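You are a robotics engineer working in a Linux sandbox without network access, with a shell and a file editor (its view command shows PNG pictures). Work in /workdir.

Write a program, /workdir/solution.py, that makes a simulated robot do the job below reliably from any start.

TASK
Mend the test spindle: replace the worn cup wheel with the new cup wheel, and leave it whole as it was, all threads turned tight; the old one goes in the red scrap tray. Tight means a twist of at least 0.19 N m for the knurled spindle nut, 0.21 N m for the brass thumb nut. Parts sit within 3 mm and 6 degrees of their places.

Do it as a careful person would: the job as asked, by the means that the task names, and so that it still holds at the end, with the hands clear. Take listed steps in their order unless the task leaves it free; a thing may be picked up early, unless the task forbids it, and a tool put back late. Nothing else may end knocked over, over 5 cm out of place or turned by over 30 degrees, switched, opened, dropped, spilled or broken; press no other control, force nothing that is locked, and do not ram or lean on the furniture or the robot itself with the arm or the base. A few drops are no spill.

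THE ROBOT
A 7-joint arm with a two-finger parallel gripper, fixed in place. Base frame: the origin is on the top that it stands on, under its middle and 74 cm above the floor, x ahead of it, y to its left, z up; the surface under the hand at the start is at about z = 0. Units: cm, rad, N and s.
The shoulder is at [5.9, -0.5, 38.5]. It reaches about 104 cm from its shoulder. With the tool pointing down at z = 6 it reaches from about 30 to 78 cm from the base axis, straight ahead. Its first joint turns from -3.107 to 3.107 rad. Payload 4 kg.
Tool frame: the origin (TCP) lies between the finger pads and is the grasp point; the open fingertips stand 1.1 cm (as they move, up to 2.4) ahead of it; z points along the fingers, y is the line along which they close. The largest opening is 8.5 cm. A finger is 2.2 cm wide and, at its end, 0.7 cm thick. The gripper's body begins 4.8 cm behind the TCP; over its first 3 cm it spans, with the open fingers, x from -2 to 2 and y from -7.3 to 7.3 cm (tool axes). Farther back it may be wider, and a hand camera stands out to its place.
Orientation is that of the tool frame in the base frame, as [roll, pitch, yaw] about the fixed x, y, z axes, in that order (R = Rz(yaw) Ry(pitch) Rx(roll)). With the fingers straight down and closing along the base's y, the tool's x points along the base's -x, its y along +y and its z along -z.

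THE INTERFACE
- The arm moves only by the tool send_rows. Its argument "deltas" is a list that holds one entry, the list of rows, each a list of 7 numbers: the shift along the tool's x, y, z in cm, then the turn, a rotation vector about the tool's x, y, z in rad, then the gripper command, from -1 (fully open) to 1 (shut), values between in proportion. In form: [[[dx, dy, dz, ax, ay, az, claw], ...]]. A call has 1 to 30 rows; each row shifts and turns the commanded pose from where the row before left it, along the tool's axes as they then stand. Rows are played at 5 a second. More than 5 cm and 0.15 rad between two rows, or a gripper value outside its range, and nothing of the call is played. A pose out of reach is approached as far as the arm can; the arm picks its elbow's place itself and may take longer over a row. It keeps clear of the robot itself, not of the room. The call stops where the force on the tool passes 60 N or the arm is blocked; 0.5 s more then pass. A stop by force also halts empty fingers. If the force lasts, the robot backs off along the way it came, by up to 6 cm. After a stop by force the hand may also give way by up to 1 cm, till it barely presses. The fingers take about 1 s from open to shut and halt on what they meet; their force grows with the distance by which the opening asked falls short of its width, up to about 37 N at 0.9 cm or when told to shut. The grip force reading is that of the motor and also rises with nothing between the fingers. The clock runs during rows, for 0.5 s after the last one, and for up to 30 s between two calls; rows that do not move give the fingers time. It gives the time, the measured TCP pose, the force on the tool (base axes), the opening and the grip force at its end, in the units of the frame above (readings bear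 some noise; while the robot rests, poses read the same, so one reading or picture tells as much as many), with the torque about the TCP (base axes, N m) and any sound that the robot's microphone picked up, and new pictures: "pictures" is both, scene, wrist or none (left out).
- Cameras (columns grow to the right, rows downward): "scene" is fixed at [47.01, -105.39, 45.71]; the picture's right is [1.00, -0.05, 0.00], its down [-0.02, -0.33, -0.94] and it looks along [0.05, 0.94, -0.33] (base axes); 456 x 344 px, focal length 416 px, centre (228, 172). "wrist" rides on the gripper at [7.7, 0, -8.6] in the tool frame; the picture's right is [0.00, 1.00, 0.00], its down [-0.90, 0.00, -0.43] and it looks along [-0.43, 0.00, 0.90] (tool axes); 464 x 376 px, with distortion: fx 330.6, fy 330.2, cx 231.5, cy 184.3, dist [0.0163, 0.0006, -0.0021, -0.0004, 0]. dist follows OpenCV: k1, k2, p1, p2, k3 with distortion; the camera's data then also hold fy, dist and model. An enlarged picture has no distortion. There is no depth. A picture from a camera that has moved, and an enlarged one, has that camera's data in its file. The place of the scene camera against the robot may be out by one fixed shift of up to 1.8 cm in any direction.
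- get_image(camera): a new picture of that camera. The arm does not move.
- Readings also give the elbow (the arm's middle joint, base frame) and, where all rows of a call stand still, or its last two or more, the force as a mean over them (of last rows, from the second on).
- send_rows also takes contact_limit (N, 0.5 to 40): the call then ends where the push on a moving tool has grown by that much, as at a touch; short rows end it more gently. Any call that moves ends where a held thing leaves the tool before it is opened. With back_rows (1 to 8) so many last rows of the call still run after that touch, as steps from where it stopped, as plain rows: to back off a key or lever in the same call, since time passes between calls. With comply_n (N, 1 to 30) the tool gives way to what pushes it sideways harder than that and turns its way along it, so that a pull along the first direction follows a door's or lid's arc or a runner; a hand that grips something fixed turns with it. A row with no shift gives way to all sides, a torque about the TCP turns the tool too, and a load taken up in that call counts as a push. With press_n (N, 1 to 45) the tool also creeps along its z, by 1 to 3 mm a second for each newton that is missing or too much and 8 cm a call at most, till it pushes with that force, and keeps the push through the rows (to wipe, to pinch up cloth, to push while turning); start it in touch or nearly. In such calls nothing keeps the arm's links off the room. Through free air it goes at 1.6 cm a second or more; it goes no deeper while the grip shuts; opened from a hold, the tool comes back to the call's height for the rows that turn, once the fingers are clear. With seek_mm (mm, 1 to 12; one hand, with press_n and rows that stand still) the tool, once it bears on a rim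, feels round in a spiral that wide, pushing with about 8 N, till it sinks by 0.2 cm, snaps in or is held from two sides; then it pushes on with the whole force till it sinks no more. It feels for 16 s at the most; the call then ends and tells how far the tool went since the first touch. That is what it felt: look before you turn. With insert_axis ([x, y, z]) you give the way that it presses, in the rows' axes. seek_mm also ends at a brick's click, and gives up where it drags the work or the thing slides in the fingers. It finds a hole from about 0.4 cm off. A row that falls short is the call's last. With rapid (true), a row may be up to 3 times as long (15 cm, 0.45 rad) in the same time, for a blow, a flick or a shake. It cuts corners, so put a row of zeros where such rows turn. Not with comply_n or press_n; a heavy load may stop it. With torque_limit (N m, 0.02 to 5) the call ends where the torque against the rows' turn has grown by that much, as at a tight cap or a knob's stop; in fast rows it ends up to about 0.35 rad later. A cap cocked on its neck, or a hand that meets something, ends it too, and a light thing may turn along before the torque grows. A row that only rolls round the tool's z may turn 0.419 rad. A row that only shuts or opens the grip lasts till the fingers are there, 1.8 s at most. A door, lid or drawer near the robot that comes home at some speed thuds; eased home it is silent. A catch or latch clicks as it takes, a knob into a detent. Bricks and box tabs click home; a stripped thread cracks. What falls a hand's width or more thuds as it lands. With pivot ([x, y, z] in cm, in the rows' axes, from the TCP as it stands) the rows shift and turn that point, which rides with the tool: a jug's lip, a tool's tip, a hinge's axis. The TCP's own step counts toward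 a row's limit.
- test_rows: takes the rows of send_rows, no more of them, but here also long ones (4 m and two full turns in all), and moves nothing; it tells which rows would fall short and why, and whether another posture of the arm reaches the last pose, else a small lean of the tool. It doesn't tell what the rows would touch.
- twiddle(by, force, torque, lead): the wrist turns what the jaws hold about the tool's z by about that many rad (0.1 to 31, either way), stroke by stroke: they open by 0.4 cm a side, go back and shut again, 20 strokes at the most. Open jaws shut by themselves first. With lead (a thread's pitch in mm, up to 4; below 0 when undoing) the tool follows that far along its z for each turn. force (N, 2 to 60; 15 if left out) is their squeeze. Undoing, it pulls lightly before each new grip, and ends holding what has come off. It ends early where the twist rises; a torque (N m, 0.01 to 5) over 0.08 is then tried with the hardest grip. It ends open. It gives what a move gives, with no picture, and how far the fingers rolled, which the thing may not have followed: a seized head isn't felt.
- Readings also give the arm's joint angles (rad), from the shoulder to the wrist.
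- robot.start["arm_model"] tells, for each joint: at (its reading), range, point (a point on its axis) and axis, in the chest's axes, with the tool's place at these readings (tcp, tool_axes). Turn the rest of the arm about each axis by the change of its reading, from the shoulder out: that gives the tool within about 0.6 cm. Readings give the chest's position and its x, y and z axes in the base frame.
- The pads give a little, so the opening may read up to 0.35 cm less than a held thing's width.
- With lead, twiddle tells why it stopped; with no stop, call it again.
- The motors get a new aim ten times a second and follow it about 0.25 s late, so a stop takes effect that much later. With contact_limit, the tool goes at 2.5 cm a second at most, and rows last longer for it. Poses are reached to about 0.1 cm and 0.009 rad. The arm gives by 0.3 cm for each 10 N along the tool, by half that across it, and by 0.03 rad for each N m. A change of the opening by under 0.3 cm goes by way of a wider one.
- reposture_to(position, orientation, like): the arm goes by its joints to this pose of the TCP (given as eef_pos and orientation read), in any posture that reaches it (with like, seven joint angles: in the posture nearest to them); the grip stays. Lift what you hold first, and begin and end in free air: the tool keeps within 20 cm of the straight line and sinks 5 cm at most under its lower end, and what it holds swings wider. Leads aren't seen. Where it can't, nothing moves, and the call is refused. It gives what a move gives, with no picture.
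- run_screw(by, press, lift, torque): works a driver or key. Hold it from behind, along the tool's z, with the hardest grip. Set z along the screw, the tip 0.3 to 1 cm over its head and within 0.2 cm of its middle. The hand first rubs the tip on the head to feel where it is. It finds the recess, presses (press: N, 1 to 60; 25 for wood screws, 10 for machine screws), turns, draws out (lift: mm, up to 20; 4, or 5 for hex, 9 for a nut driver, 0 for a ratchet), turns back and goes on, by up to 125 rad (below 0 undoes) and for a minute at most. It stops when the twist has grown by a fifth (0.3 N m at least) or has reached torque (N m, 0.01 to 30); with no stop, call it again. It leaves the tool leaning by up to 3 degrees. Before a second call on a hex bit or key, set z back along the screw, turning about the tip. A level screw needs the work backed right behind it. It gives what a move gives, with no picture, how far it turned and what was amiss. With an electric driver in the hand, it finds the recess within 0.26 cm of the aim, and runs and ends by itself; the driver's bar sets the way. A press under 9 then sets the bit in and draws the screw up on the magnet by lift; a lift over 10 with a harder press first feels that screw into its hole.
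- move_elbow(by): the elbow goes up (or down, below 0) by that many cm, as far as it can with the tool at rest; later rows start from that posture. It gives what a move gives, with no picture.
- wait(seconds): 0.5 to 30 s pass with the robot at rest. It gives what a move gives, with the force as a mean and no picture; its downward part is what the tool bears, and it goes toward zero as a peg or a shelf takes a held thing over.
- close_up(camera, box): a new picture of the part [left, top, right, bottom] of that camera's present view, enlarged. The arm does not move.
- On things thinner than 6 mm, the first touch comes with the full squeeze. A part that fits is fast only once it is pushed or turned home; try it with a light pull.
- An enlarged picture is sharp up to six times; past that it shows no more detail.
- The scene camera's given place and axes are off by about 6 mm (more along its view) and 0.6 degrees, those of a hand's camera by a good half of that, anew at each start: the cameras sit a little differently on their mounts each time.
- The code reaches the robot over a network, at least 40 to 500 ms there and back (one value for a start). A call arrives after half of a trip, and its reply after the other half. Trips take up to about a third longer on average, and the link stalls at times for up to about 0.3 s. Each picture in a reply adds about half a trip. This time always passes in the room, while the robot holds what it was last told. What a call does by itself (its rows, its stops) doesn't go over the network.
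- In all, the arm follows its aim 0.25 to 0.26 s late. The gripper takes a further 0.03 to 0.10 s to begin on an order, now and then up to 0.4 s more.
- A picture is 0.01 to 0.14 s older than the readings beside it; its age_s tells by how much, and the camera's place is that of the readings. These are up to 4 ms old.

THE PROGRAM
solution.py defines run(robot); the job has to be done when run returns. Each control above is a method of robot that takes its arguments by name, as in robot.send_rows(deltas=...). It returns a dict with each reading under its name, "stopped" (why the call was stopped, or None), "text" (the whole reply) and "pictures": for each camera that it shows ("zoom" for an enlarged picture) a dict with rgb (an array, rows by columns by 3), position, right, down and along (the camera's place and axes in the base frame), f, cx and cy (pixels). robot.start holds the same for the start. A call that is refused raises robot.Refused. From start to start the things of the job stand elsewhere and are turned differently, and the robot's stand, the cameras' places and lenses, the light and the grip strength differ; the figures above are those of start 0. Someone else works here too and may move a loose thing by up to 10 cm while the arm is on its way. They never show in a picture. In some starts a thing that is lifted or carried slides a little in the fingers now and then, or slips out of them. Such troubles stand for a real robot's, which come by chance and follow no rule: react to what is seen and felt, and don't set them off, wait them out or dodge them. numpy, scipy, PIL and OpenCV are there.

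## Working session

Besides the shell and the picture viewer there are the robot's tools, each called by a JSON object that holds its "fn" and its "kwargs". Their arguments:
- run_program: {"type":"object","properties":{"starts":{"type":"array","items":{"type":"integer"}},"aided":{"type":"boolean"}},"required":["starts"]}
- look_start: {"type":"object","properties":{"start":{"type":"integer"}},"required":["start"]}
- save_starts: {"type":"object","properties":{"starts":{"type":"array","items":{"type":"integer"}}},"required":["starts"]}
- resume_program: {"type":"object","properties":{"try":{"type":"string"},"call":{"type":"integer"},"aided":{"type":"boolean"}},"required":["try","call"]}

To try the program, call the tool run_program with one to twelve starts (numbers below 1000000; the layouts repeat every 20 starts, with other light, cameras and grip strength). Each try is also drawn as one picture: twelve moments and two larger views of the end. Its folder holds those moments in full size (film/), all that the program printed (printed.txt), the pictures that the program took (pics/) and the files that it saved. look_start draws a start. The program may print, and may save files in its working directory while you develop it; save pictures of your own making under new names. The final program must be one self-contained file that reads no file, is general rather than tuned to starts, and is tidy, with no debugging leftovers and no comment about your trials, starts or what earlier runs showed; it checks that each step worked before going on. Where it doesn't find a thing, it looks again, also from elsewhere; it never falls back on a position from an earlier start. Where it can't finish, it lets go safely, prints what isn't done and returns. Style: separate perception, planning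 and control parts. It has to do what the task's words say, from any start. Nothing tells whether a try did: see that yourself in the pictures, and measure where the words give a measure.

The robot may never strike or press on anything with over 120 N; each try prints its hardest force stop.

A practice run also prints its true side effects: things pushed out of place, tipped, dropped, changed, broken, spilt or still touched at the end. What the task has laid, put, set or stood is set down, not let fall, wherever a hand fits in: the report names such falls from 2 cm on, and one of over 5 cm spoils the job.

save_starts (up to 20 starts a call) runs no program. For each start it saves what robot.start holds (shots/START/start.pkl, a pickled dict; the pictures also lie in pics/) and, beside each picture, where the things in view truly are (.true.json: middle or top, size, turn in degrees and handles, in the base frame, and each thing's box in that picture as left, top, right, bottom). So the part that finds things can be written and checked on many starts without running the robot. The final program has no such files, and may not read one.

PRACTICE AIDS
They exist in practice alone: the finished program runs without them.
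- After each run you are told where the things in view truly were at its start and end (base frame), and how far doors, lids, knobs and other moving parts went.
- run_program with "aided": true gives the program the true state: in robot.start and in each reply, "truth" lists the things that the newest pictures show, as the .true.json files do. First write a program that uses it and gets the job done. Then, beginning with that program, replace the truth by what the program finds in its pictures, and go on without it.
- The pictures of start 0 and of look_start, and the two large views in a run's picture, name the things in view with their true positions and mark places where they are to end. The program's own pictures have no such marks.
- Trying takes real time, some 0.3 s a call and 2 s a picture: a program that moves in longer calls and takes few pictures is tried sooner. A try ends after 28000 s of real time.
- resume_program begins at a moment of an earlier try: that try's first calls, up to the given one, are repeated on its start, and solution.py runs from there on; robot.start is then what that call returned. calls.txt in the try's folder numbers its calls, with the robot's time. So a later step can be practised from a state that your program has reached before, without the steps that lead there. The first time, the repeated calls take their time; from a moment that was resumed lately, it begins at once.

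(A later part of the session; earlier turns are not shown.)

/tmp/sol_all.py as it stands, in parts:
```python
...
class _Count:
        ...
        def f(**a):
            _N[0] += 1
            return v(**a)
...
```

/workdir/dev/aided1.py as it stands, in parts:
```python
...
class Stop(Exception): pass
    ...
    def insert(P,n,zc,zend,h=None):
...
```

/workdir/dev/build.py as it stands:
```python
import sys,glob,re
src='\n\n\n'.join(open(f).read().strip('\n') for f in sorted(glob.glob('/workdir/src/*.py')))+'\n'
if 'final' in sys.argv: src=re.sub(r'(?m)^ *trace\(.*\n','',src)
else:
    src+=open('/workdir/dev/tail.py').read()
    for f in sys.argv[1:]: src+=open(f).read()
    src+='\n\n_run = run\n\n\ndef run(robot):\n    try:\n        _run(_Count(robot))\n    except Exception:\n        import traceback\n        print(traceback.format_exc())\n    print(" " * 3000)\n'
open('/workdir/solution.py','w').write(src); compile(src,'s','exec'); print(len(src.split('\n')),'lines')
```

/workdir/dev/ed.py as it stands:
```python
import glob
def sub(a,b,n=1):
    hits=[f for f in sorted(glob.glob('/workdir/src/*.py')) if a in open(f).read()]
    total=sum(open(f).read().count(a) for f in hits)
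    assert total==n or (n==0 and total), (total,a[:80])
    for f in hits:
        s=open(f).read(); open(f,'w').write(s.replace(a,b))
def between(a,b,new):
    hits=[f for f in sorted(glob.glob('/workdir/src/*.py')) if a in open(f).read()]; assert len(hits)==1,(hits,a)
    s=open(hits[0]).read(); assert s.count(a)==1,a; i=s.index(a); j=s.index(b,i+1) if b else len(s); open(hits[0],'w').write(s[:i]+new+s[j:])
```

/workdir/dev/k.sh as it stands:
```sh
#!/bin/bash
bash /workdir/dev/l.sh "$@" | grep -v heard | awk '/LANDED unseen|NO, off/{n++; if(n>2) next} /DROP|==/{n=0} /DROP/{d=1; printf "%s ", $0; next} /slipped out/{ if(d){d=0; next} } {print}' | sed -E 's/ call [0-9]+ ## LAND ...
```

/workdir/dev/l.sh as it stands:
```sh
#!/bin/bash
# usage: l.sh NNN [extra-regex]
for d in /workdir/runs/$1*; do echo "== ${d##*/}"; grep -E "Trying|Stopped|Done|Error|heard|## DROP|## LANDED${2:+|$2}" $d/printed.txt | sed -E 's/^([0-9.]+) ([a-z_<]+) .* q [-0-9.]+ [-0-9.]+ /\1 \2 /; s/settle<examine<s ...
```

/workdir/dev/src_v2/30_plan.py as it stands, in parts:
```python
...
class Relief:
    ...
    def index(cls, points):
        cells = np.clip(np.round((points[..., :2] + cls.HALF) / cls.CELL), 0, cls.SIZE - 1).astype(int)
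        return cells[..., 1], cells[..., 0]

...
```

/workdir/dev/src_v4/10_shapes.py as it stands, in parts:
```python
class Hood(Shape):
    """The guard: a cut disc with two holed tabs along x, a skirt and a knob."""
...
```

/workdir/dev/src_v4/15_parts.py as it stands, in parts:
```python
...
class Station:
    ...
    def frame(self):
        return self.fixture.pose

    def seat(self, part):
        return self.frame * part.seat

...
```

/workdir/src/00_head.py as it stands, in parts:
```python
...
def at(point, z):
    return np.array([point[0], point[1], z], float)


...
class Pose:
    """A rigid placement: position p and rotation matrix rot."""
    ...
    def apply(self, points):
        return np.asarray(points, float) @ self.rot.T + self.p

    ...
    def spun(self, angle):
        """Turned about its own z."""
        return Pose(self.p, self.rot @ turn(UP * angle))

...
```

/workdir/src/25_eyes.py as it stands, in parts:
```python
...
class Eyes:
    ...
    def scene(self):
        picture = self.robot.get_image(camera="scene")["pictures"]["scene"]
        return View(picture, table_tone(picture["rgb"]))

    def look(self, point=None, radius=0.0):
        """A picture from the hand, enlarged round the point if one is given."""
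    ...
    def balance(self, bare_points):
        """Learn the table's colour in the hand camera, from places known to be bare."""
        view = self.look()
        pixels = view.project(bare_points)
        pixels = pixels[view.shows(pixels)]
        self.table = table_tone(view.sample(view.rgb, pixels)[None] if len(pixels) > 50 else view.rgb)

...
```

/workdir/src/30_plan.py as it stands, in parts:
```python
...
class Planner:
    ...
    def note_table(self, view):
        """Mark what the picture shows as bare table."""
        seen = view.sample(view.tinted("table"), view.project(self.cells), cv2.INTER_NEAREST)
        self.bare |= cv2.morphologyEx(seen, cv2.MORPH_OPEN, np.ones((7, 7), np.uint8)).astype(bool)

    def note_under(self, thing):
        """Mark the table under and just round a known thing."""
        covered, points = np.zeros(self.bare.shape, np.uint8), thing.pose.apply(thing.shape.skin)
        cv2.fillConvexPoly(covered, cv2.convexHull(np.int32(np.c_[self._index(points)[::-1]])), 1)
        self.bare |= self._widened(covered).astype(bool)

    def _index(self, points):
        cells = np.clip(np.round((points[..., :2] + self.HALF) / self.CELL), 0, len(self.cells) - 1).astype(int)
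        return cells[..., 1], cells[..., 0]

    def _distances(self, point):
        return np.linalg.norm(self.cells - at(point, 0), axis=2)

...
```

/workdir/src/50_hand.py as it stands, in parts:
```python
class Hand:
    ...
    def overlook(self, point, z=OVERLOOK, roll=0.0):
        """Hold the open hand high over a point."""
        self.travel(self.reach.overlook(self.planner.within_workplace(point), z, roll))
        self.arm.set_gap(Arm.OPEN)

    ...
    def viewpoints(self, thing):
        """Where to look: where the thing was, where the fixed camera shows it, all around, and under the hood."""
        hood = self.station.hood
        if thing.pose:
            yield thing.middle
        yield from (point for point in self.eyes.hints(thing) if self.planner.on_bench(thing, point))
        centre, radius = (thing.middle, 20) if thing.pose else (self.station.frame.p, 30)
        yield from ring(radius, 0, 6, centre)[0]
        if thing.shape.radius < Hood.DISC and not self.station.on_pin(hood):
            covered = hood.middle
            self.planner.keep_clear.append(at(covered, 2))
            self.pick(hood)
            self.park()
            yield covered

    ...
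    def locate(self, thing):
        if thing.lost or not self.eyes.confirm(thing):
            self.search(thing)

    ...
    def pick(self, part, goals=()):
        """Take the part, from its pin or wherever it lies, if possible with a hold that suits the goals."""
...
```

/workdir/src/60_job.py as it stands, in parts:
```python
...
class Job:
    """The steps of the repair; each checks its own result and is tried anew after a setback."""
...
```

{"fn": "run_program", "kwargs": {"starts": [4,8,11,18], "aided": true}}

```text
start 4: the program ran to its end; ended at 1471 s after 714 calls; force stops 0; side effects: none; picture: runs/039_start4/film.png
truly, at the start (base frame, cm): new cup wheel middle [72.8, 22.0, 2.0], turned -125.0 degrees; wheel flange middle [48.0, 26.9, 8.5], turned 180.0 degrees; wheel hood middle [48.0, 25.4, 10.5], turned 180.0 degrees; knurled spindle nut middle [48.0, 26.9, 10.9], turned 180.0 degrees; brass thumb nut middle [39.8, 26.9, 13.9], turned 180.0 degrees; worn cup wheel middle [48.0, 26.9, 8.0], turned 180.0 degrees; scrap top [12.0, 25.4, 0.4], turned 180.0 degrees; welded test plate middle [22.0, 47.9, 0.7], turned -176.0 degrees; red scrap tray middle [12.0, 25.4, 1.5], turned 180.0 degrees
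truly, at the end (base frame, cm): new cup wheel middle [48.0, 26.9, 8.0], turned 157.0 degrees; wheel flange middle [48.0, 26.9, 8.5], turned -112.0 degrees; wheel hood middle [48.0, 25.4, 10.5], turned 180.0 degrees; knurled spindle nut middle [48.0, 26.9, 10.9], turned 37.0 degrees; brass thumb nut middle [39.8, 26.9, 13.9], turned 27.0 degrees; worn cup wheel middle [14.5, 27.6, 2.4], turned -39.0 degrees; spindle leaflet middle [53.0, -1.9, 13.3], turned -178.0 degrees

start 8: the program ran to its end; ended at 1675 s after 797 calls; force stops 0; side effects: none; picture: runs/039_start8/film.png
truly, at the start (base frame, cm): new cup wheel middle [20.6, 28.9, 2.0], turned 58.0 degrees; wheel hood middle [40.0, -5.2, 10.5], turned -45.0 degrees; brass thumb nut middle [44.8, -12.1, 13.9], turned -45.0 degrees; worn cup wheel middle [39.0, -6.3, 8.0], turned -45.0 degrees; scrap top [65.5, -30.7, 0.4], turned -45.0 degrees; spindle leaflet middle [69.7, 14.4, 13.3], turned -49.0 degrees
truly, at the end (base frame, cm): new cup wheel middle [38.9, -6.3, 8.0], turned 20.0 degrees; wheel hood middle [40.0, -5.2, 10.5], turned -45.0 degrees; brass thumb nut middle [44.8, -12.1, 13.9], turned -128.0 degrees; worn cup wheel middle [66.2, -31.5, 2.4], turned 11.0 degrees

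start 11: the program ran to its end; ended at 1568 s after 733 calls; force stops 0; side effects: none; picture: runs/039_start11/film.png
truly, at the start (base frame, cm): new cup wheel middle [81.4, 18.4, 2.0], turned 81.0 degrees; wheel flange middle [53.0, 21.9, 8.5], turned 180.0 degrees; wheel hood middle [53.0, 20.4, 10.5], turned 180.0 degrees; knurled spindle nut middle [53.0, 21.9, 10.9], turned 180.0 degrees; brass thumb nut middle [44.8, 21.9, 13.9], turned 180.0 degrees; worn cup wheel middle [53.0, 21.9, 8.0], turned 180.0 degrees; scrap top [17.0, 20.4, 0.4], turned 180.0 degrees
truly, at the end (base frame, cm): new cup wheel middle [53.0, 21.9, 8.0], turned 157.0 degrees; wheel flange middle [53.0, 21.9, 8.5], turned 140.0 degrees; wheel hood middle [52.9, 20.4, 10.5], turned 180.0 degrees; knurled spindle nut middle [53.0, 21.9, 10.9], turned 58.0 degrees; brass thumb nut middle [44.8, 21.9, 13.9], turned 14.0 degrees; worn cup wheel middle [19.4, 20.4, 2.4], turned -26.0 degrees; scrap top [17.0, 20.4, 0.4], turned 180.0 degrees; spindle leaflet middle [48.9, -10.7, 13.3], turned -179.0 degrees

start 18: the program ran to its end; ended at 1464 s after 650 calls; force stops 0; side effects: none; picture: runs/039_start18/film.png
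truly, at the start (base frame, cm): new cup wheel middle [31.3, 20.4, 2.0], turned 80.0 degrees; wheel flange middle [46.0, -13.4, 8.5], turned -45.0 degrees; wheel hood middle [47.1, -12.3, 10.5], turned -45.0 degrees; knurled spindle nut middle [46.0, -13.4, 10.9], turned -45.0 degrees; brass thumb nut middle [51.8, -19.2, 13.9], turned -45.0 degrees; worn cup wheel middle [46.0, -13.4, 8.0], turned -45.0 degrees; scrap top [72.5, -37.8, 0.4], turned -45.0 degrees; spindle leaflet middle [68.5, 6.3, 13.3], turned -52.0 degrees; welded test plate middle [49.6, -46.6, 0.7], turned -41.0 degrees
truly, at the end (base frame, cm): new cup wheel middle [46.0, -13.4, 8.0], turned -81.0 degrees; wheel flange middle [46.0, -13.4, 8.5], turned -50.0 degrees; wheel hood middle [47.1, -12.3, 10.5], turned -45.0 degrees; knurled spindle nut middle [46.0, -13.4, 10.9], turned -117.0 degrees; brass thumb nut middle [51.8, -19.2, 13.9], turned 92.0 degrees; worn cup wheel middle [71.6, -37.0, 2.4], turned -105.0 degrees; scrap top [72.5, -37.8, 0.4], turned -45.0 degrees; spindle leaflet middle [68.5, 6.3, 13.3], turned -52.0 degrees
```

```bash
cd /workdir && bash dev/k.sh 039 | cut -c1-150
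```

```text
== 039_start11
DROP brass thumb nut local [ 8.2 -0. 14.7] -> 3 [ 8.2 0. 14.7] tilt 0 err [-0. 0. 0.] 0
DROP wheel hood local [-0. -0.5 6.6] -> 4 [-0. 1.3 10.4] tilt 3 err [-0. 1.5 0.1] 4
DROP knurled spindle nut local [ 0. 0. 11.4] -> 5 [-0. 0. 11.9] tilt 0 err [-0. 0. 0.1] 0
Trying again: the wheel flange slipped out of the fingers.
LANDED 6 wheel flange [-0. 0. 8.5] tilt 0 err [-0.1 0. 0.1] 0
DROP worn cup wheel local [0.1 0. 6.4] -> 7 [-0. 0.1 8. ] tilt 0 err [-0.1 0.1 -0. ] 0
DROP wheel flange local [-0. 0. 12.] -> 8 [-0. 0. 8.5] tilt 0 err [-0. 0. 0.1] 0
DROP knurled spindle nut local [ 0. -0.1 12.1] -> 9 [-0. 0. 11.9] tilt 0 err [ 0. -0. 0.1] 0
DROP wheel hood local [0. 0. 7.6] -> 10 [-0. 1.4 10.4] tilt 3 err [-0. 1.6 0.1] 4
DROP brass thumb nut local [ 8.1 0. 15. ] -> 11 [ 8.1 -0.1 14.8] tilt 15 err [ 0. 0. -0.] 13
Done
== 039_start18
DROP brass thumb nut local [ 8.1 0. 14.5] -> 3 [ 8.2 -0. 14.7] tilt 0 err [-0.1 0.1 -0. ] 9
DROP knurled spindle nut local [ 0. -0. 12.2] -> 4 [-0. -0. 11.9] tilt 0 err [0. 0. 0.1] 0
DROP new cup wheel local [-0. 0. 12.] -> 5 [-0.1 0. 8. ] tilt 0 err [-0. -0. -0.] 0
DROP knurled spindle nut local [-0. -0. 11.9] -> 6 [-0. -0. 11.9] tilt 0 err [0. 0. 0.] 0
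DROP wheel hood local [0. 0. 7.6] -> 7 [-0. 1.2 10.4] tilt 3 err [-1.1 -1.1 0.1] 4
DROP brass thumb nut local [ 8.2 0. 15. ] -> 8 [ 8.2 -0. 14.7] tilt 0 err [ 0. 0.1 -0. ] 7
Done
== 039_start4
DROP brass thumb nut local [ 8.1 -0. 14.4] -> 3 [ 8.2 0. 14.7] tilt 0 err [ 0. -0. 0.] 0
DROP knurled spindle nut local [-0. 0.1 12.2] -> 4 [ 0. 0. 11.9] tilt 0 err [0.1 0. 0.1] 0
DROP worn cup wheel local [-0.1 -0. 9. ] -> 5 [0. 0. 8.] tilt 0 err [0. 0. 0.1] 0
DROP new cup wheel local [-0.1 -0.1 12. ] -> 6 [0. 0. 8.] tilt 0 err [0. 0. 0.1] 0
Trying again: the wheel flange is not where it was seen.
LANDED 7 wheel flange [ 10.6 -29.4 1.3] tilt 0 err [ 0. -0. 0.5] 0
DROP wheel flange local [-0.1 -0. 12. ] -> 8 [0. 0. 8.5] tilt 0 err [ 0.1 -0. 0.2] 0
DROP wheel flange local [-0.1 0. 10.7] -> 9 [0. 0. 8.5] tilt 0 err [ 0. -0. 0.2] 0
DROP knurled spindle nut local [-0.1 0. 12. ] -> 10 [ 0. 0. 11.9] tilt 0 err [ 0.1 -0. 0.1] 0
DROP brass thumb nut local [ 8.2 0.1 15. ] -> 11 [ 8.2 0. 14.7] tilt 0 err [0.1 0. 0. ] 0
Done
== 039_start8
DROP brass thumb nut local [ 8.3 0.1 14.5] -> 3 [ 8.2 0. 14.7] tilt 0 err [-0.1 0.1 -0. ] 8
DROP wheel hood local [-0.1 -0.5 6.4] -> 4 [-0. 1.3 10.4] tilt 3 err [-1.1 -1.1 0.1] 4
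DROP knurled spindle nut local [-0.1 0.1 11.8] -> 5 [-0. 0. 11.9] tilt 0 err [-0. -0. 0.] 0
DROP worn cup wheel local [ 0.1 -0. 10.9] -> 6 [-0. 0. 8.] tilt 0 err [-0. -0. -0.1] 0
DROP new cup wheel local [ 0. -0.1 12. ] -> 7 [-0.1 -0. 8. ] tilt 0 err [ 0.1 -0.1 -0. ] 0
Trying again: the wheel flange is not where it was seen.
LANDED 8 wheel flange [ 27.5 -10.1 1.3] tilt 0 err [-0. -0. 0.] 0
DROP wheel flange local [ 0.1 -0.1 11.6] -> 9 [-0.1 -0. 8.5] tilt 0 err [-0. -0. -0.] 0
DROP wheel flange local [ 0. 0.1 10.9] -> 10 [-0.1 -0. 8.5] tilt 0 err [ 0. -0. 0.1] 0
DROP knurled spindle nut local [ 0.1 0. 12. ] -> 11 [-0. 0. 11.9] tilt 0 err [-0. -0. 0.] 0
DROP wheel hood local [-0. -0. 7.7] -> 12 [-0. 1.3 10.4] tilt 3 err [-1.1 -1.1 0.1] 4
DROP brass thumb nut local [ 8.2 -0.1 15. ] -> 13 [ 8.2 0. 14.7] tilt 0 err [-0. -0. -0.1] 0
Done
```

```bash
cd /workdir && rm -rf dev/src_v5 && cp -r src dev/src_v5 && python dev/build.py final && awk 'length>120{print FILENAME": "FNR}' solution.py; cp solution.py dev/final_v5.py; grep -n "print(" solution.py | cut -c1-90
```

```text
1780 lines
1671:                print(f"Trying again: {setback}.")
1777:            print(f"Stopped: {reason}. Not done: {'; '.join(name for name, _ in steps
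1779:    print("Done: the new cup wheel is fitted, both nuts are tight, and the worn wheel
```

{"fn": "run_program", "kwargs": {"starts": [59,60,61,62,63,64,65,66,67,68,69,70]}}

```text
start 59: the program ran to its end; ended at 1199 s after 479 calls; force stops 0; side effects: none; picture: runs/040_start59/film.png
truly, at the start (base frame, cm): new cup wheel middle [73.5, -25.9, 2.0], turned -94.0 degrees; wheel flange middle [48.0, -23.1, 8.5], turned 180.0 degrees; wheel hood middle [48.0, -24.6, 10.5], turned 180.0 degrees; knurled spindle nut middle [48.0, -23.1, 10.9], turned 180.0 degrees; brass thumb nut middle [39.8, -23.1, 13.9], turned 180.0 degrees; worn cup wheel middle [48.0, -23.1, 8.0], turned 180.0 degrees; scrap top [12.0, -24.6, 0.4], turned 180.0 degrees
truly, at the end (base frame, cm): new cup wheel middle [48.0, -23.0, 8.0], turned 161.0 degrees; wheel flange middle [48.0, -23.1, 8.5], turned -58.0 degrees; wheel hood middle [47.9, -24.6, 10.5], turned -180.0 degrees; knurled spindle nut middle [48.0, -23.1, 10.9], turned 76.0 degrees; brass thumb nut middle [39.8, -23.1, 13.9], turned 50.0 degrees; worn cup wheel middle [12.0, -24.9, 2.4], turned 46.0 degrees; scrap top [12.0, -24.6, 0.4], turned 180.0 degrees; spindle leaflet middle [56.1, -52.7, 13.3], turned 168.0 degrees
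Done: the new cup wheel is fitted, both nuts are tight, and the worn wheel lies in the scrap tray.

start 60: the program ran to its end; ended at 1224 s after 481 calls; force stops 0; side effects: none; picture: runs/040_start60/film.png
truly, at the start (base frame, cm): new cup wheel middle [37.1, 10.9, 2.0], turned -85.0 degrees; wheel hood middle [47.1, -12.3, 10.5], turned -45.0 degrees; knurled spindle nut middle [46.0, -13.4, 10.9], turned -45.0 degrees; brass thumb nut middle [51.8, -19.2, 13.9], turned -45.0 degrees; worn cup wheel middle [46.0, -13.4, 8.0], turned -45.0 degrees; scrap top [72.5, -37.8, 0.4], turned -45.0 degrees; spindle leaflet middle [60.5, 15.7, 13.3], turned -45.0 degrees
truly, at the end (base frame, cm): new cup wheel middle [46.0, -13.4, 8.0], turned -40.0 degrees; wheel hood middle [35.1, -40.3, 5.2], turned 137.0 degrees; knurled spindle nut middle [46.9, -33.5, 1.1], turned -120.0 degrees; brass thumb nut middle [59.0, -26.5, 0.9], turned 177.0 degrees; worn cup wheel middle [71.8, -38.5, 2.4], turned -119.0 degrees; welded test plate middle [49.6, -46.6, 0.7], turned -41.0 degrees; spindle leaflet middle [60.5, 15.7, 13.3], turned -45.0 degrees
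Trying again: the wheel flange is not where it was seen.
Stopped: the wheel flange is nowhere to be seen. Not done: fit the wheel flange; fit the knurled spindle nut; fit the wheel hood; fit the brass thumb nut; check the work and clear the hand.

start 61: the program ran to its end; ended at 1051 s after 468 calls; force stops 0; side effects: none; picture: runs/040_start61/film.png
truly, at the start (base frame, cm): new cup wheel middle [73.6, -25.6, 2.0], turned 79.0 degrees; wheel flange middle [48.0, -23.1, 8.5], turned 180.0 degrees; wheel hood middle [48.0, -24.6, 10.5], turned 180.0 degrees; knurled spindle nut middle [48.0, -23.1, 10.9], turned 180.0 degrees; brass thumb nut middle [39.8, -23.1, 13.9], turned 180.0 degrees; worn cup wheel middle [48.0, -23.1, 8.0], turned 180.0 degrees; scrap top [12.0, -24.6, 0.4], turned 180.0 degrees
truly, at the end (base frame, cm): new cup wheel middle [48.1, -23.1, 8.0], turned -177.0 degrees; wheel hood middle [48.0, -24.6, 10.5], turned 180.0 degrees; knurled spindle nut middle [48.0, -23.1, 10.9], turned 149.0 degrees; brass thumb nut middle [39.8, -23.1, 13.9], turned 35.0 degrees; worn cup wheel middle [12.1, -24.8, 2.4], turned 46.0 degrees; scrap top [12.0, -24.6, 0.4], turned 180.0 degrees; spindle leaflet middle [53.5, -49.3, 13.3], turned 176.0 degrees
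Done: the new cup wheel is fitted, both nuts are tight, and the worn wheel lies in the scrap tray.

start 62: the program ran to its end; ended at 1223 s after 481 calls; force stops 0; side effects: none; picture: runs/040_start62/film.png
truly, at the start (base frame, cm): new cup wheel middle [75.2, 31.2, 2.0], turned -159.0 degrees; wheel flange middle [48.0, 26.9, 8.5], turned 180.0 degrees; wheel hood middle [48.0, 25.4, 10.5], turned 180.0 degrees; knurled spindle nut middle [48.0, 26.9, 10.9], turned 180.0 degrees; brass thumb nut middle [39.8, 26.9, 13.9], turned 180.0 degrees; worn cup wheel middle [48.0, 26.9, 8.0], turned 180.0 degrees; scrap top [12.0, 25.4, 0.4], turned 180.0 degrees; welded test plate middle [22.0, 47.9, 0.7], turned -176.0 degrees; red scrap tray middle [12.0, 25.4, 1.5], turned 180.0 degrees
truly, at the end (base frame, cm): new cup wheel middle [48.0, 26.9, 8.0], turned -83.0 degrees; wheel flange middle [48.1, 27.0, 8.5], turned 148.0 degrees; wheel hood middle [48.1, 25.4, 10.5], turned 180.0 degrees; knurled spindle nut middle [48.0, 26.9, 10.9], turned 129.0 degrees; brass thumb nut middle [39.8, 26.9, 13.9], turned 101.0 degrees; worn cup wheel middle [14.3, 27.6, 2.4], turned -46.0 degrees; scrap top [12.0, 25.4, 0.4], turned 180.0 degrees; spindle leaflet middle [57.2, -3.3, 13.3], turned -163.0 degrees
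Done: the new cup wheel is fitted, both nuts are tight, and the worn wheel lies in the scrap tray.

start 63: the program ran to its end; ended at 1104 s after 492 calls; force stops 0; side effects: none; picture: runs/040_start63/film.png
truly, at the start (base frame, cm): new cup wheel middle [78.1, -17.9, 2.0], turned 69.0 degrees; wheel flange middle [48.0, -23.1, 8.5], turned 180.0 degrees; wheel hood middle [48.0, -24.6, 10.5], turned 180.0 degrees; knurled spindle nut middle [48.0, -23.1, 10.9], turned 180.0 degrees; brass thumb nut middle [39.8, -23.1, 13.9], turned 180.0 degrees; worn cup wheel middle [48.0, -23.1, 8.0], turned 180.0 degrees; scrap top [12.0, -24.6, 0.4], turned 180.0 degrees; spindle leaflet middle [37.1, -56.1, 13.3], turned 176.0 degrees; red scrap tray middle [12.0, -24.6, 1.5], turned 180.0 degrees
truly, at the end (base frame, cm): new cup wheel middle [48.0, -23.1, 8.0], turned -5.0 degrees; wheel flange middle [48.0, -23.1, 8.5], turned -169.0 degrees; wheel hood middle [48.0, -24.6, 10.5], turned -180.0 degrees; knurled spindle nut middle [48.0, -23.1, 10.9], turned -71.0 degrees; brass thumb nut middle [39.8, -23.1, 13.9], turned 34.0 degrees; worn cup wheel middle [12.1, -24.8, 2.4], turned 45.0 degrees; spindle leaflet middle [37.1, -56.1, 13.3], turned 176.0 degrees
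Trying again: the wheel flange slipped out of the fingers.
Done: the new cup wheel is fitted, both nuts are tight, and the worn wheel lies in the scrap tray.

start 64: the program ran to its end; ended at 1108 s after 489 calls; force stops 0; side effects: none; picture: runs/040_start64/film.png
truly, at the start (base frame, cm): new cup wheel middle [72.8, 22.0, 2.0], turned -125.0 degrees; wheel flange middle [48.0, 26.9, 8.5], turned 180.0 degrees; wheel hood middle [48.0, 25.4, 10.5], turned 180.0 degrees; knurled spindle nut middle [48.0, 26.9, 10.9], turned 180.0 degrees; brass thumb nut middle [39.8, 26.9, 13.9], turned 180.0 degrees; worn cup wheel middle [48.0, 26.9, 8.0], turned 180.0 degrees; scrap top [12.0, 25.4, 0.4], turned 180.0 degrees; spindle leaflet middle [53.0, -1.9, 13.3], turned -178.0 degrees
truly, at the end (base frame, cm): new cup wheel middle [48.0, 26.9, 8.0], turned -174.0 degrees; wheel flange middle [48.1, 26.9, 8.5], turned -155.0 degrees; wheel hood middle [48.1, 25.4, 10.5], turned 180.0 degrees; knurled spindle nut middle [48.0, 26.9, 10.9], turned 125.0 degrees; brass thumb nut middle [39.8, 26.9, 13.9], turned 106.0 degrees; worn cup wheel middle [14.2, 27.6, 2.4], turned -45.0 degrees; scrap top [12.0, 25.4, 0.4], turned 180.0 degrees; spindle leaflet middle [53.0, -1.9, 13.3], turned -178.0 degrees
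Done: the new cup wheel is fitted, both nuts are tight, and the worn wheel lies in the scrap tray.

start 65: the program ran to its end; ended at 1121 s after 499 calls; force stops 0; side effects: none; picture: runs/040_start65/film.png
truly, at the start (base frame, cm): new cup wheel middle [73.4, -34.2, 2.0], turned 53.0 degrees; wheel flange middle [53.0, -23.1, 8.5], turned 180.0 degrees; wheel hood middle [53.0, -24.6, 10.5], turned 180.0 degrees; knurled spindle nut middle [53.0, -23.1, 10.9], turned 180.0 degrees; brass thumb nut middle [44.8, -23.1, 13.9], turned 180.0 degrees; worn cup wheel middle [53.0, -23.1, 8.0], turned 180.0 degrees; scrap top [17.0, -24.6, 0.4], turned 180.0 degrees; welded test plate middle [27.0, -2.1, 0.7], turned -176.0 degrees
truly, at the end (base frame, cm): new cup wheel middle [52.9, -23.1, 8.0], turned 176.0 degrees; wheel flange middle [53.0, -23.2, 8.5], turned 106.0 degrees; wheel hood middle [53.1, -24.6, 10.5], turned -180.0 degrees; knurled spindle nut middle [53.0, -23.1, 10.9], turned 117.0 degrees; brass thumb nut middle [44.8, -23.1, 13.9], turned 106.0 degrees; worn cup wheel middle [17.1, -25.1, 2.4], turned 46.0 degrees; scrap top [17.0, -24.6, 0.4], turned 180.0 degrees
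Trying again: the new cup wheel slipped out of the fingers.
Done: the new cup wheel is fitted, both nuts are tight, and the worn wheel lies in the scrap tray.

start 66: the program ran to its end; ended at 1064 s after 491 calls; force stops 0; side effects: none; picture: runs/040_start66/film.png
truly, at the start (base frame, cm): new cup wheel middle [79.2, -21.7, 2.0], turned 45.0 degrees; wheel flange middle [48.0, -23.1, 8.5], turned 180.0 degrees; wheel hood middle [48.0, -24.6, 10.5], turned 180.0 degrees; knurled spindle nut middle [48.0, -23.1, 10.9], turned 180.0 degrees; brass thumb nut middle [39.8, -23.1, 13.9], turned 180.0 degrees; worn cup wheel middle [48.0, -23.1, 8.0], turned 180.0 degrees; scrap top [12.0, -24.6, 0.4], turned 180.0 degrees
truly, at the end (base frame, cm): new cup wheel middle [48.0, -23.2, 8.0], turned 131.0 degrees; wheel flange middle [48.0, -23.0, 8.5], turned -179.0 degrees; wheel hood middle [48.1, -24.6, 10.5], turned -180.0 degrees; knurled spindle nut middle [48.0, -23.1, 10.9], turned -83.0 degrees; brass thumb nut middle [39.8, -23.1, 13.9], turned 34.0 degrees; worn cup wheel middle [11.8, -24.5, 2.4], turned 43.0 degrees
Trying again: the wheel hood slipped out of the fingers.
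Done: the new cup wheel is fitted, both nuts are tight, and the worn wheel lies in the scrap tray.

start 67: the program ran to its end; ended at 1113 s after 514 calls; force stops 0; side effects: none; picture: runs/040_start67/film.png
truly, at the start (base frame, cm): new cup wheel middle [72.0, 24.8, 2.0], turned -37.0 degrees; wheel flange middle [48.0, 26.9, 8.5], turned 180.0 degrees; wheel hood middle [48.0, 25.4, 10.5], turned 180.0 degrees; knurled spindle nut middle [48.0, 26.9, 10.9], turned 180.0 degrees; brass thumb nut middle [39.8, 26.9, 13.9], turned 180.0 degrees; worn cup wheel middle [48.0, 26.9, 8.0], turned 180.0 degrees; scrap top [12.0, 25.4, 0.4], turned 180.0 degrees; spindle leaflet middle [39.8, -0.7, 13.3], turned -168.0 degrees
truly, at the end (base frame, cm): new cup wheel middle [48.0, 26.9, 8.0], turned -42.0 degrees; wheel flange middle [48.0, 27.0, 8.5], turned 166.0 degrees; wheel hood middle [48.0, 25.5, 10.5], turned 180.0 degrees; knurled spindle nut middle [48.0, 26.9, 10.9], turned 128.0 degrees; brass thumb nut middle [39.8, 26.9, 13.9], turned 93.0 degrees; worn cup wheel middle [14.5, 27.7, 2.4], turned -51.0 degrees; scrap top [12.0, 25.4, 0.4], turned 180.0 degrees; spindle leaflet middle [39.8, -0.7, 13.3], turned -168.0 degrees
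Trying again: the new cup wheel is not where it was seen.
Trying again: the brass thumb nut slipped out of the fingers.
Done: the new cup wheel is fitted, both nuts are tight, and the worn wheel lies in the scrap tray.

start 68: the program ran to its end; ended at 1113 s after 458 calls; force stops 0; side effects: none; picture: runs/040_start68/film.png
truly, at the start (base frame, cm): new cup wheel middle [20.6, 28.9, 2.0], turned 58.0 degrees; wheel flange middle [39.0, -6.3, 8.5], turned -45.0 degrees; wheel hood middle [40.0, -5.2, 10.5], turned -45.0 degrees; knurled spindle nut middle [39.0, -6.3, 10.9], turned -45.0 degrees; brass thumb nut middle [44.8, -12.1, 13.9], turned -45.0 degrees; worn cup wheel middle [39.0, -6.3, 8.0], turned -45.0 degrees; scrap top [65.5, -30.7, 0.4], turned -45.0 degrees; spindle leaflet middle [69.7, 14.4, 13.3], turned -49.0 degrees
truly, at the end (base frame, cm): new cup wheel middle [39.0, -6.3, 8.0], turned 30.0 degrees; wheel flange middle [39.0, -6.3, 8.5], turned 73.0 degrees; wheel hood middle [40.0, -5.3, 10.5], turned -45.0 degrees; knurled spindle nut middle [39.0, -6.3, 10.9], turned -111.0 degrees; brass thumb nut middle [44.8, -12.1, 13.9], turned -158.0 degrees; worn cup wheel middle [65.4, -30.8, 2.4], turned 0.0 degrees
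Done: the new cup wheel is fitted, both nuts are tight, and the worn wheel lies in the scrap tray.

start 69: the program ran to its end; ended at 1062 s after 464 calls; force stops 0; side effects: none; picture: runs/040_start69/film.png
truly, at the start (base frame, cm): new cup wheel middle [71.3, -18.0, 2.0], turned -100.0 degrees; wheel flange middle [48.0, -23.1, 8.5], turned 180.0 degrees; wheel hood middle [48.0, -24.6, 10.5], turned -180.0 degrees; knurled spindle nut middle [48.0, -23.1, 10.9], turned 180.0 degrees; brass thumb nut middle [39.8, -23.1, 13.9], turned 180.0 degrees; worn cup wheel middle [48.0, -23.1, 8.0], turned 180.0 degrees; scrap top [12.0, -24.6, 0.4], turned 180.0 degrees; spindle leaflet middle [47.5, -55.9, 13.3], turned -173.0 degrees; red scrap tray middle [12.0, -24.6, 1.5], turned 180.0 degrees
truly, at the end (base frame, cm): new cup wheel middle [47.9, -23.1, 8.0], turned -81.0 degrees; wheel flange middle [48.0, -23.2, 8.5], turned -133.0 degrees; wheel hood middle [48.0, -24.6, 10.5], turned -180.0 degrees; knurled spindle nut middle [48.0, -23.1, 10.9], turned 167.0 degrees; brass thumb nut middle [39.8, -23.1, 13.9], turned 34.0 degrees; worn cup wheel middle [12.0, -24.6, 2.4], turned 45.0 degrees; scrap top [12.0, -24.6, 0.4], turned -180.0 degrees; spindle leaflet middle [47.5, -55.9, 13.3], turned -173.0 degrees
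Done: the new cup wheel is fitted, both nuts are tight, and the worn wheel lies in the scrap tray.

start 70: the program ran to its end; ended at 1090 s after 476 calls; force stops 0; side effects: none; picture: runs/040_start70/film.png
truly, at the start (base frame, cm): new cup wheel middle [78.1, -25.3, 2.0], turned 6.0 degrees; wheel flange middle [53.0, -23.1, 8.5], turned 180.0 degrees; wheel hood middle [53.0, -24.6, 10.5], turned 180.0 degrees; knurled spindle nut middle [53.0, -23.1, 10.9], turned 180.0 degrees; brass thumb nut middle [44.8, -23.1, 13.9], turned 180.0 degrees; worn cup wheel middle [53.0, -23.1, 8.0], turned 180.0 degrees; scrap top [17.0, -24.6, 0.4], turned 180.0 degrees; spindle leaflet middle [40.4, -59.2, 13.3], turned 173.0 degrees
truly, at the end (base frame, cm): new cup wheel middle [53.0, -23.1, 8.0], turned 95.0 degrees; wheel flange middle [53.0, -23.0, 8.5], turned 168.0 degrees; wheel hood middle [53.0, -24.6, 10.5], turned -180.0 degrees; knurled spindle nut middle [53.0, -23.1, 10.9], turned -82.0 degrees; brass thumb nut middle [44.8, -23.1, 13.9], turned 109.0 degrees; worn cup wheel middle [17.1, -24.8, 2.4], turned 45.0 degrees; scrap top [17.0, -24.6, 0.4], turned 180.0 degrees
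Done: the new cup wheel is fitted, both nuts are tight, and the worn wheel lies in the scrap tray.
```

```bash
cd /workdir && bash dev/l.sh 040 | tr '\n' ' ' | sed 's/== /\n/g; s/Trying again: the//g'
```

```text
040_start59 Done 
040_start60  wheel flange is not where it was seen. Stopped: the wheel flange is nowhere to be seen. 
040_start61 Done 
040_start62 Done 
040_start63  wheel flange slipped out of the fingers. Done 
040_start64 Done 
040_start65  new cup wheel slipped out of the fingers. Done 
040_start66  wheel hood slipped out of the fingers. Done 
040_start67  new cup wheel is not where it was seen.  brass thumb nut slipped out of the fingers. Done 
040_start68 Done 
040_start69 Done 
040_start70 Done 
```

```bash
cd /workdir && ls runs/040_start60/pics | grep -E "(wrist|scene).png" | tail -32 | tr '\n' ' '; python - <<'EOF'
from PIL import Image
import numpy as np,glob,cv2
def L(f):
    im=np.array(Image.open(f).convert('RGB').resize((464,376))); cv2.putText(im,f.split('/')[-1][:3],(5,20),0,0.7,(255,0,255),2); return im
fs=sorted(glob.glob('/workdir/runs/040_start60/pics/*.png'))
i=[k for k,f in enumerate(fs) if 'scene' in f][-1]
w=[f for f in fs[:i] if 'wrist' in f][-1]; j=fs.index(w)
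last=[f for f in fs if 'wrist' in f][-1]
Image.fromarray(np.hstack([L(f) for f in (fs[j-1],w,fs[i],last)])).save('/workdir/dev/a.png')
EOF
```

```text
013_wrist.png 023_wrist.png 024_scene.png 026_wrist.png 035_scene.png 038_wrist.png 123_wrist.png 127_wrist.png 129_wrist.png 132_wrist.png 134_wrist.png 136_wrist.png 138_wrist.png 141_wrist.png 143_wrist.png 151_wrist.png 252_wrist.png 271_wrist.png 274_wrist.png 281_wrist.png 293_wrist.png 321_scene.png 323_wrist.png 353_wrist.png 383_wrist.png 413_wrist.png 440_wrist.png 467_wrist.png 497_wrist.png 501_wrist.png 508_wrist.png 511_wrist.png 
```

View /workdir/dev/a.png

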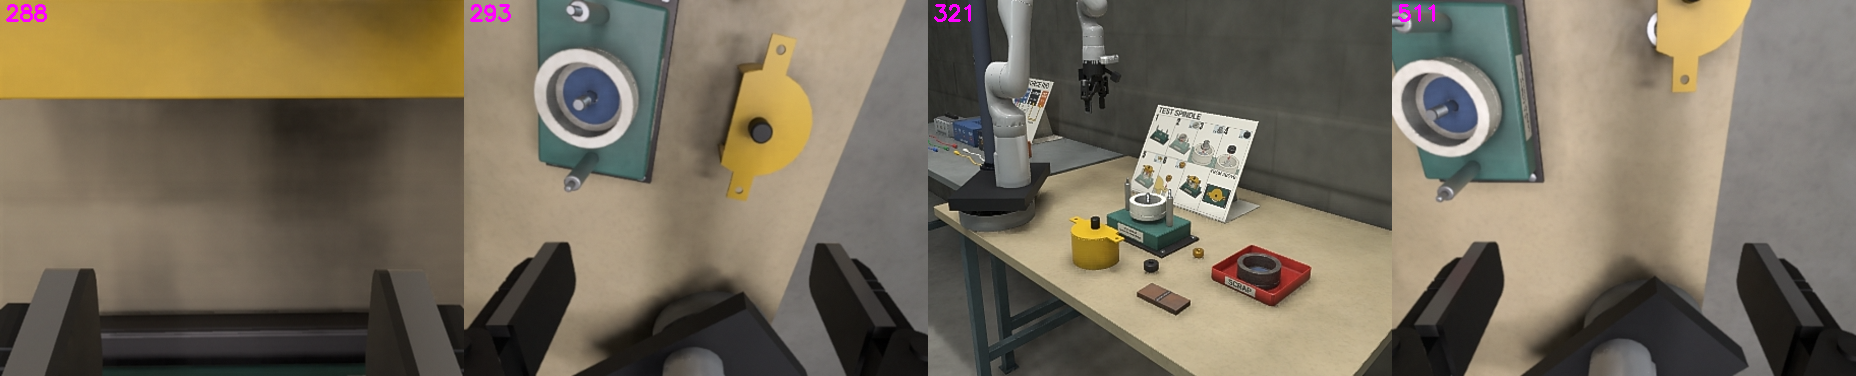

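```bash
cd /workdir && cat > /tmp/e.py <<'EOF'
import sys; sys.path.insert(0,'/workdir/dev')
from ed import *
sub('''            self.planner.keep_clear.append(at(covered, 2))
            self.pick(hood)
''','''            self.pick(hood)
            self.planner.note_unknown(covered, Hood.DISC + 2)
''')
sub('''    def _index(self, points):''','''    def note_unknown(self, point, radius):
        """Mark a place where something may lie unseen."""
        self.bare &= self._distances(point) > radius

    def _index(self, points):''')
EOF
python /tmp/e.py; python dev/build.py
```

```text
1833 lines
```

{"fn": "run_program", "kwargs": {"starts": [60]}}

```text
start 60: the program ran to its end; ended at 1169 s after 530 calls; force stops 0; side effects: none; picture: runs/041_start60/film.png
truly, at the start (base frame, cm): new cup wheel middle [37.1, 10.9, 2.0], turned -85.0 degrees; wheel hood middle [47.1, -12.3, 10.5], turned -45.0 degrees; knurled spindle nut middle [46.0, -13.4, 10.9], turned -45.0 degrees; brass thumb nut middle [51.8, -19.2, 13.9], turned -45.0 degrees; worn cup wheel middle [46.0, -13.4, 8.0], turned -45.0 degrees; scrap top [72.5, -37.8, 0.4], turned -45.0 degrees; spindle leaflet middle [60.5, 15.7, 13.3], turned -45.0 degrees
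truly, at the end (base frame, cm): new cup wheel middle [46.1, -13.4, 8.0], turned 6.0 degrees; wheel hood middle [47.1, -12.3, 10.5], turned -45.0 degrees; knurled spindle nut middle [46.0, -13.4, 10.9], turned -72.0 degrees; brass thumb nut middle [51.8, -19.2, 13.9], turned -170.0 degrees; worn cup wheel middle [71.7, -36.9, 2.4], turned 91.0 degrees; scrap top [72.5, -37.8, 0.4], turned -45.0 degrees; spindle leaflet middle [60.5, 15.7, 13.3], turned -45.0 degrees
```

```bash
cd /workdir && bash dev/l.sh 041; grep -E "(settle|set_down).*(flange|hood) " runs/041_start60/printed.txt | sed -E 's/ +#([0-9]+) ([a-z]+) [a-z_<]+ wheel/\1 \2/; s/ +/ /g' | cut -c1-70 | tail -6
```

```text
== 041_start60
Trying again: the worn cup wheel slipped out of the fingers.
Trying again: the worn cup wheel slipped out of the fingers.
Trying again: the worn cup wheel slipped out of the fingers.
Done
122 confirm hood 0.91 [ 32.94 -26.97 0.03] tilt 0.1 head 134.9
202 confirm flange 0.86 [ 39. -22.52 0.1 ] tilt 0.3 head -154.3
```

```bash
cd /workdir && grep -n get_image runs/040_start60/calls.txt | tail -13 | cut -d: -f2 | tr '\n' ';'; cat > dev/x_res60.py <<'EOF'


def _steps(self):
    st, hand = self.station, self.hand
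    def setup():
        st.fixture.pose = Pose([46.0, -13.4, 0]).spun(np.radians(-45))
        st.tray.pose = Pose([72.5, -37.8, 0]).spun(np.radians(-45))
        st.worn.pose = Pose([71.8, -38.5, 0.4]); st.new.pose = st.seat(st.new)
        st.knurled.pose = Pose([46.9, -33.5, 0]); st.brass.pose = Pose([59, -26.5, 0])
        st.hood.pose = Pose([33.0, -26.9, 0]).spun(np.radians(135))
        st.flange.pose = Pose([39, -22.5, 0]); st.flange.lost = True
        self.planner.note_table(self.eyes.scene())
        hand.overlook(st.frame.apply([0, -14, 0]))
        self.eyes.balance(self.planner.cells[::3, ::3][self.planner.bare[::3, ::3]])
        self.planner.note_table(self.eyes.look())
        hand.locate(st.hood)
        for t in st.things[1:]: self.planner.note_under(t)
    return [("setup", setup), ("flange", partial(self.fit, st.flange)), ("nut", partial(self.fit, st.knurled)), ("hood", partial(self.fit, st.hood))]


Job.steps = _steps
EOF
python dev/build.py dev/x_res60.py
```

```text
239 564.9 s get_image;250 588.6 s get_image;276 655.7 s get_image;278 663.0 s get_image;306 744.3 s get_image;334 824.6 s get_image;362 903.9 s get_image;388 976.2 s get_image;414 1047.3 s get_image;442 1126.1 s get_image;446 1130.8 s get_image;453 1147.0 s get_image;456 1152.7 s get_image;1854 lines
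```

{"fn": "resume_program", "kwargs": {"try": "040_start60", "call": 250}}

```text
start 60: the program ran to its end; ended at 1580 s after 416 calls; force stops 0; side effects: none; picture: runs/042_start60/film.png
truly, at the start (base frame, cm): new cup wheel middle [37.1, 10.9, 2.0], turned -85.0 degrees; wheel hood middle [47.1, -12.3, 10.5], turned -45.0 degrees; knurled spindle nut middle [46.0, -13.4, 10.9], turned -45.0 degrees; brass thumb nut middle [51.8, -19.2, 13.9], turned -45.0 degrees; worn cup wheel middle [46.0, -13.4, 8.0], turned -45.0 degrees; scrap top [72.5, -37.8, 0.4], turned -45.0 degrees; spindle leaflet middle [60.5, 15.7, 13.3], turned -45.0 degrees
truly, at the end (base frame, cm): new cup wheel middle [46.0, -13.4, 8.0], turned -40.0 degrees; wheel flange middle [45.9, -13.3, 8.5], turned -102.0 degrees; wheel hood middle [47.0, -12.4, 10.4], turned -45.0 degrees; knurled spindle nut middle [46.0, -13.4, 10.9], turned -174.0 degrees; brass thumb nut middle [59.0, -26.5, 0.9], turned 177.0 degrees; worn cup wheel middle [71.8, -38.5, 2.4], turned -119.0 degrees; spindle leaflet middle [60.5, 15.7, 13.3], turned -45.0 degrees; welded test plate middle [49.6, -46.6, 0.7], turned -41.0 degrees; red scrap tray middle [72.5, -37.8, 1.5], turned -45.0 degrees
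```

```bash
cd /workdir && bash dev/l.sh 042; grep -E "(settle|set_down|locate).*(flange|hood) " runs/042_start60/printed.txt | sed -E 's/ +#([0-9]+) ([a-z]+) [a-z_<]+ wheel/\1 \2/; s/ +/ /g' | cut -c1-70 | tail -6
```

```text
== 042_start60
1203.8 move<carry<travel heard: thud stopped in row 8: the held thing left the tool; the commanded pose is now the measured one
Trying again: the wheel flange slipped out of the fingers.
Trying again: the wheel flange is not on its seat.
Done
211 confirm hood 0.93 [ 37.03 -42.57 0.14] tilt 0.0 head 134.3
220 settle flange 0.93 [ 32.13 -28.11 0.14] tilt 0.6 head -0.0
242 settle flange 0.95 [ 39.62 -21.68 0.2 ] tilt 1.0 head 0.0
274 confirm flange 0.83 [ 46.18 -13.31 7.42] tilt 0.5 head 103.5
298 confirm flange 0.84 [ 46.06 -13.28 7.41] tilt 0.4 head 45.0
416 confirm hood 0.95 [ 45.59 -13.64 5.5 ] tilt 3.6 head -45.1
```

```bash
cd /workdir && python dev/build.py final && awk 'length>120' solution.py | wc -l && wc -l solution.py && diff dev/final_v5.py solution.py; python -m pyflakes solution.py 2>&1 | head; grep -n -i -E "truth|open\(|start [0-9]|trial|debug|imwrite|\.save" solution.py | head -20
```

```text
1784 lines
0
1783 solution.py
991a992,995
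>     def note_unknown(self, point, radius):
>         """Mark a place where something may lie unseen."""
>         self.bare &= self._distances(point) > radius
> 
1370d1373
<             self.planner.keep_clear.append(at(covered, 2))
1371a1375
>             self.planner.note_unknown(covered, Hood.DISC + 2)
python3.13: No module named pyflakes
```

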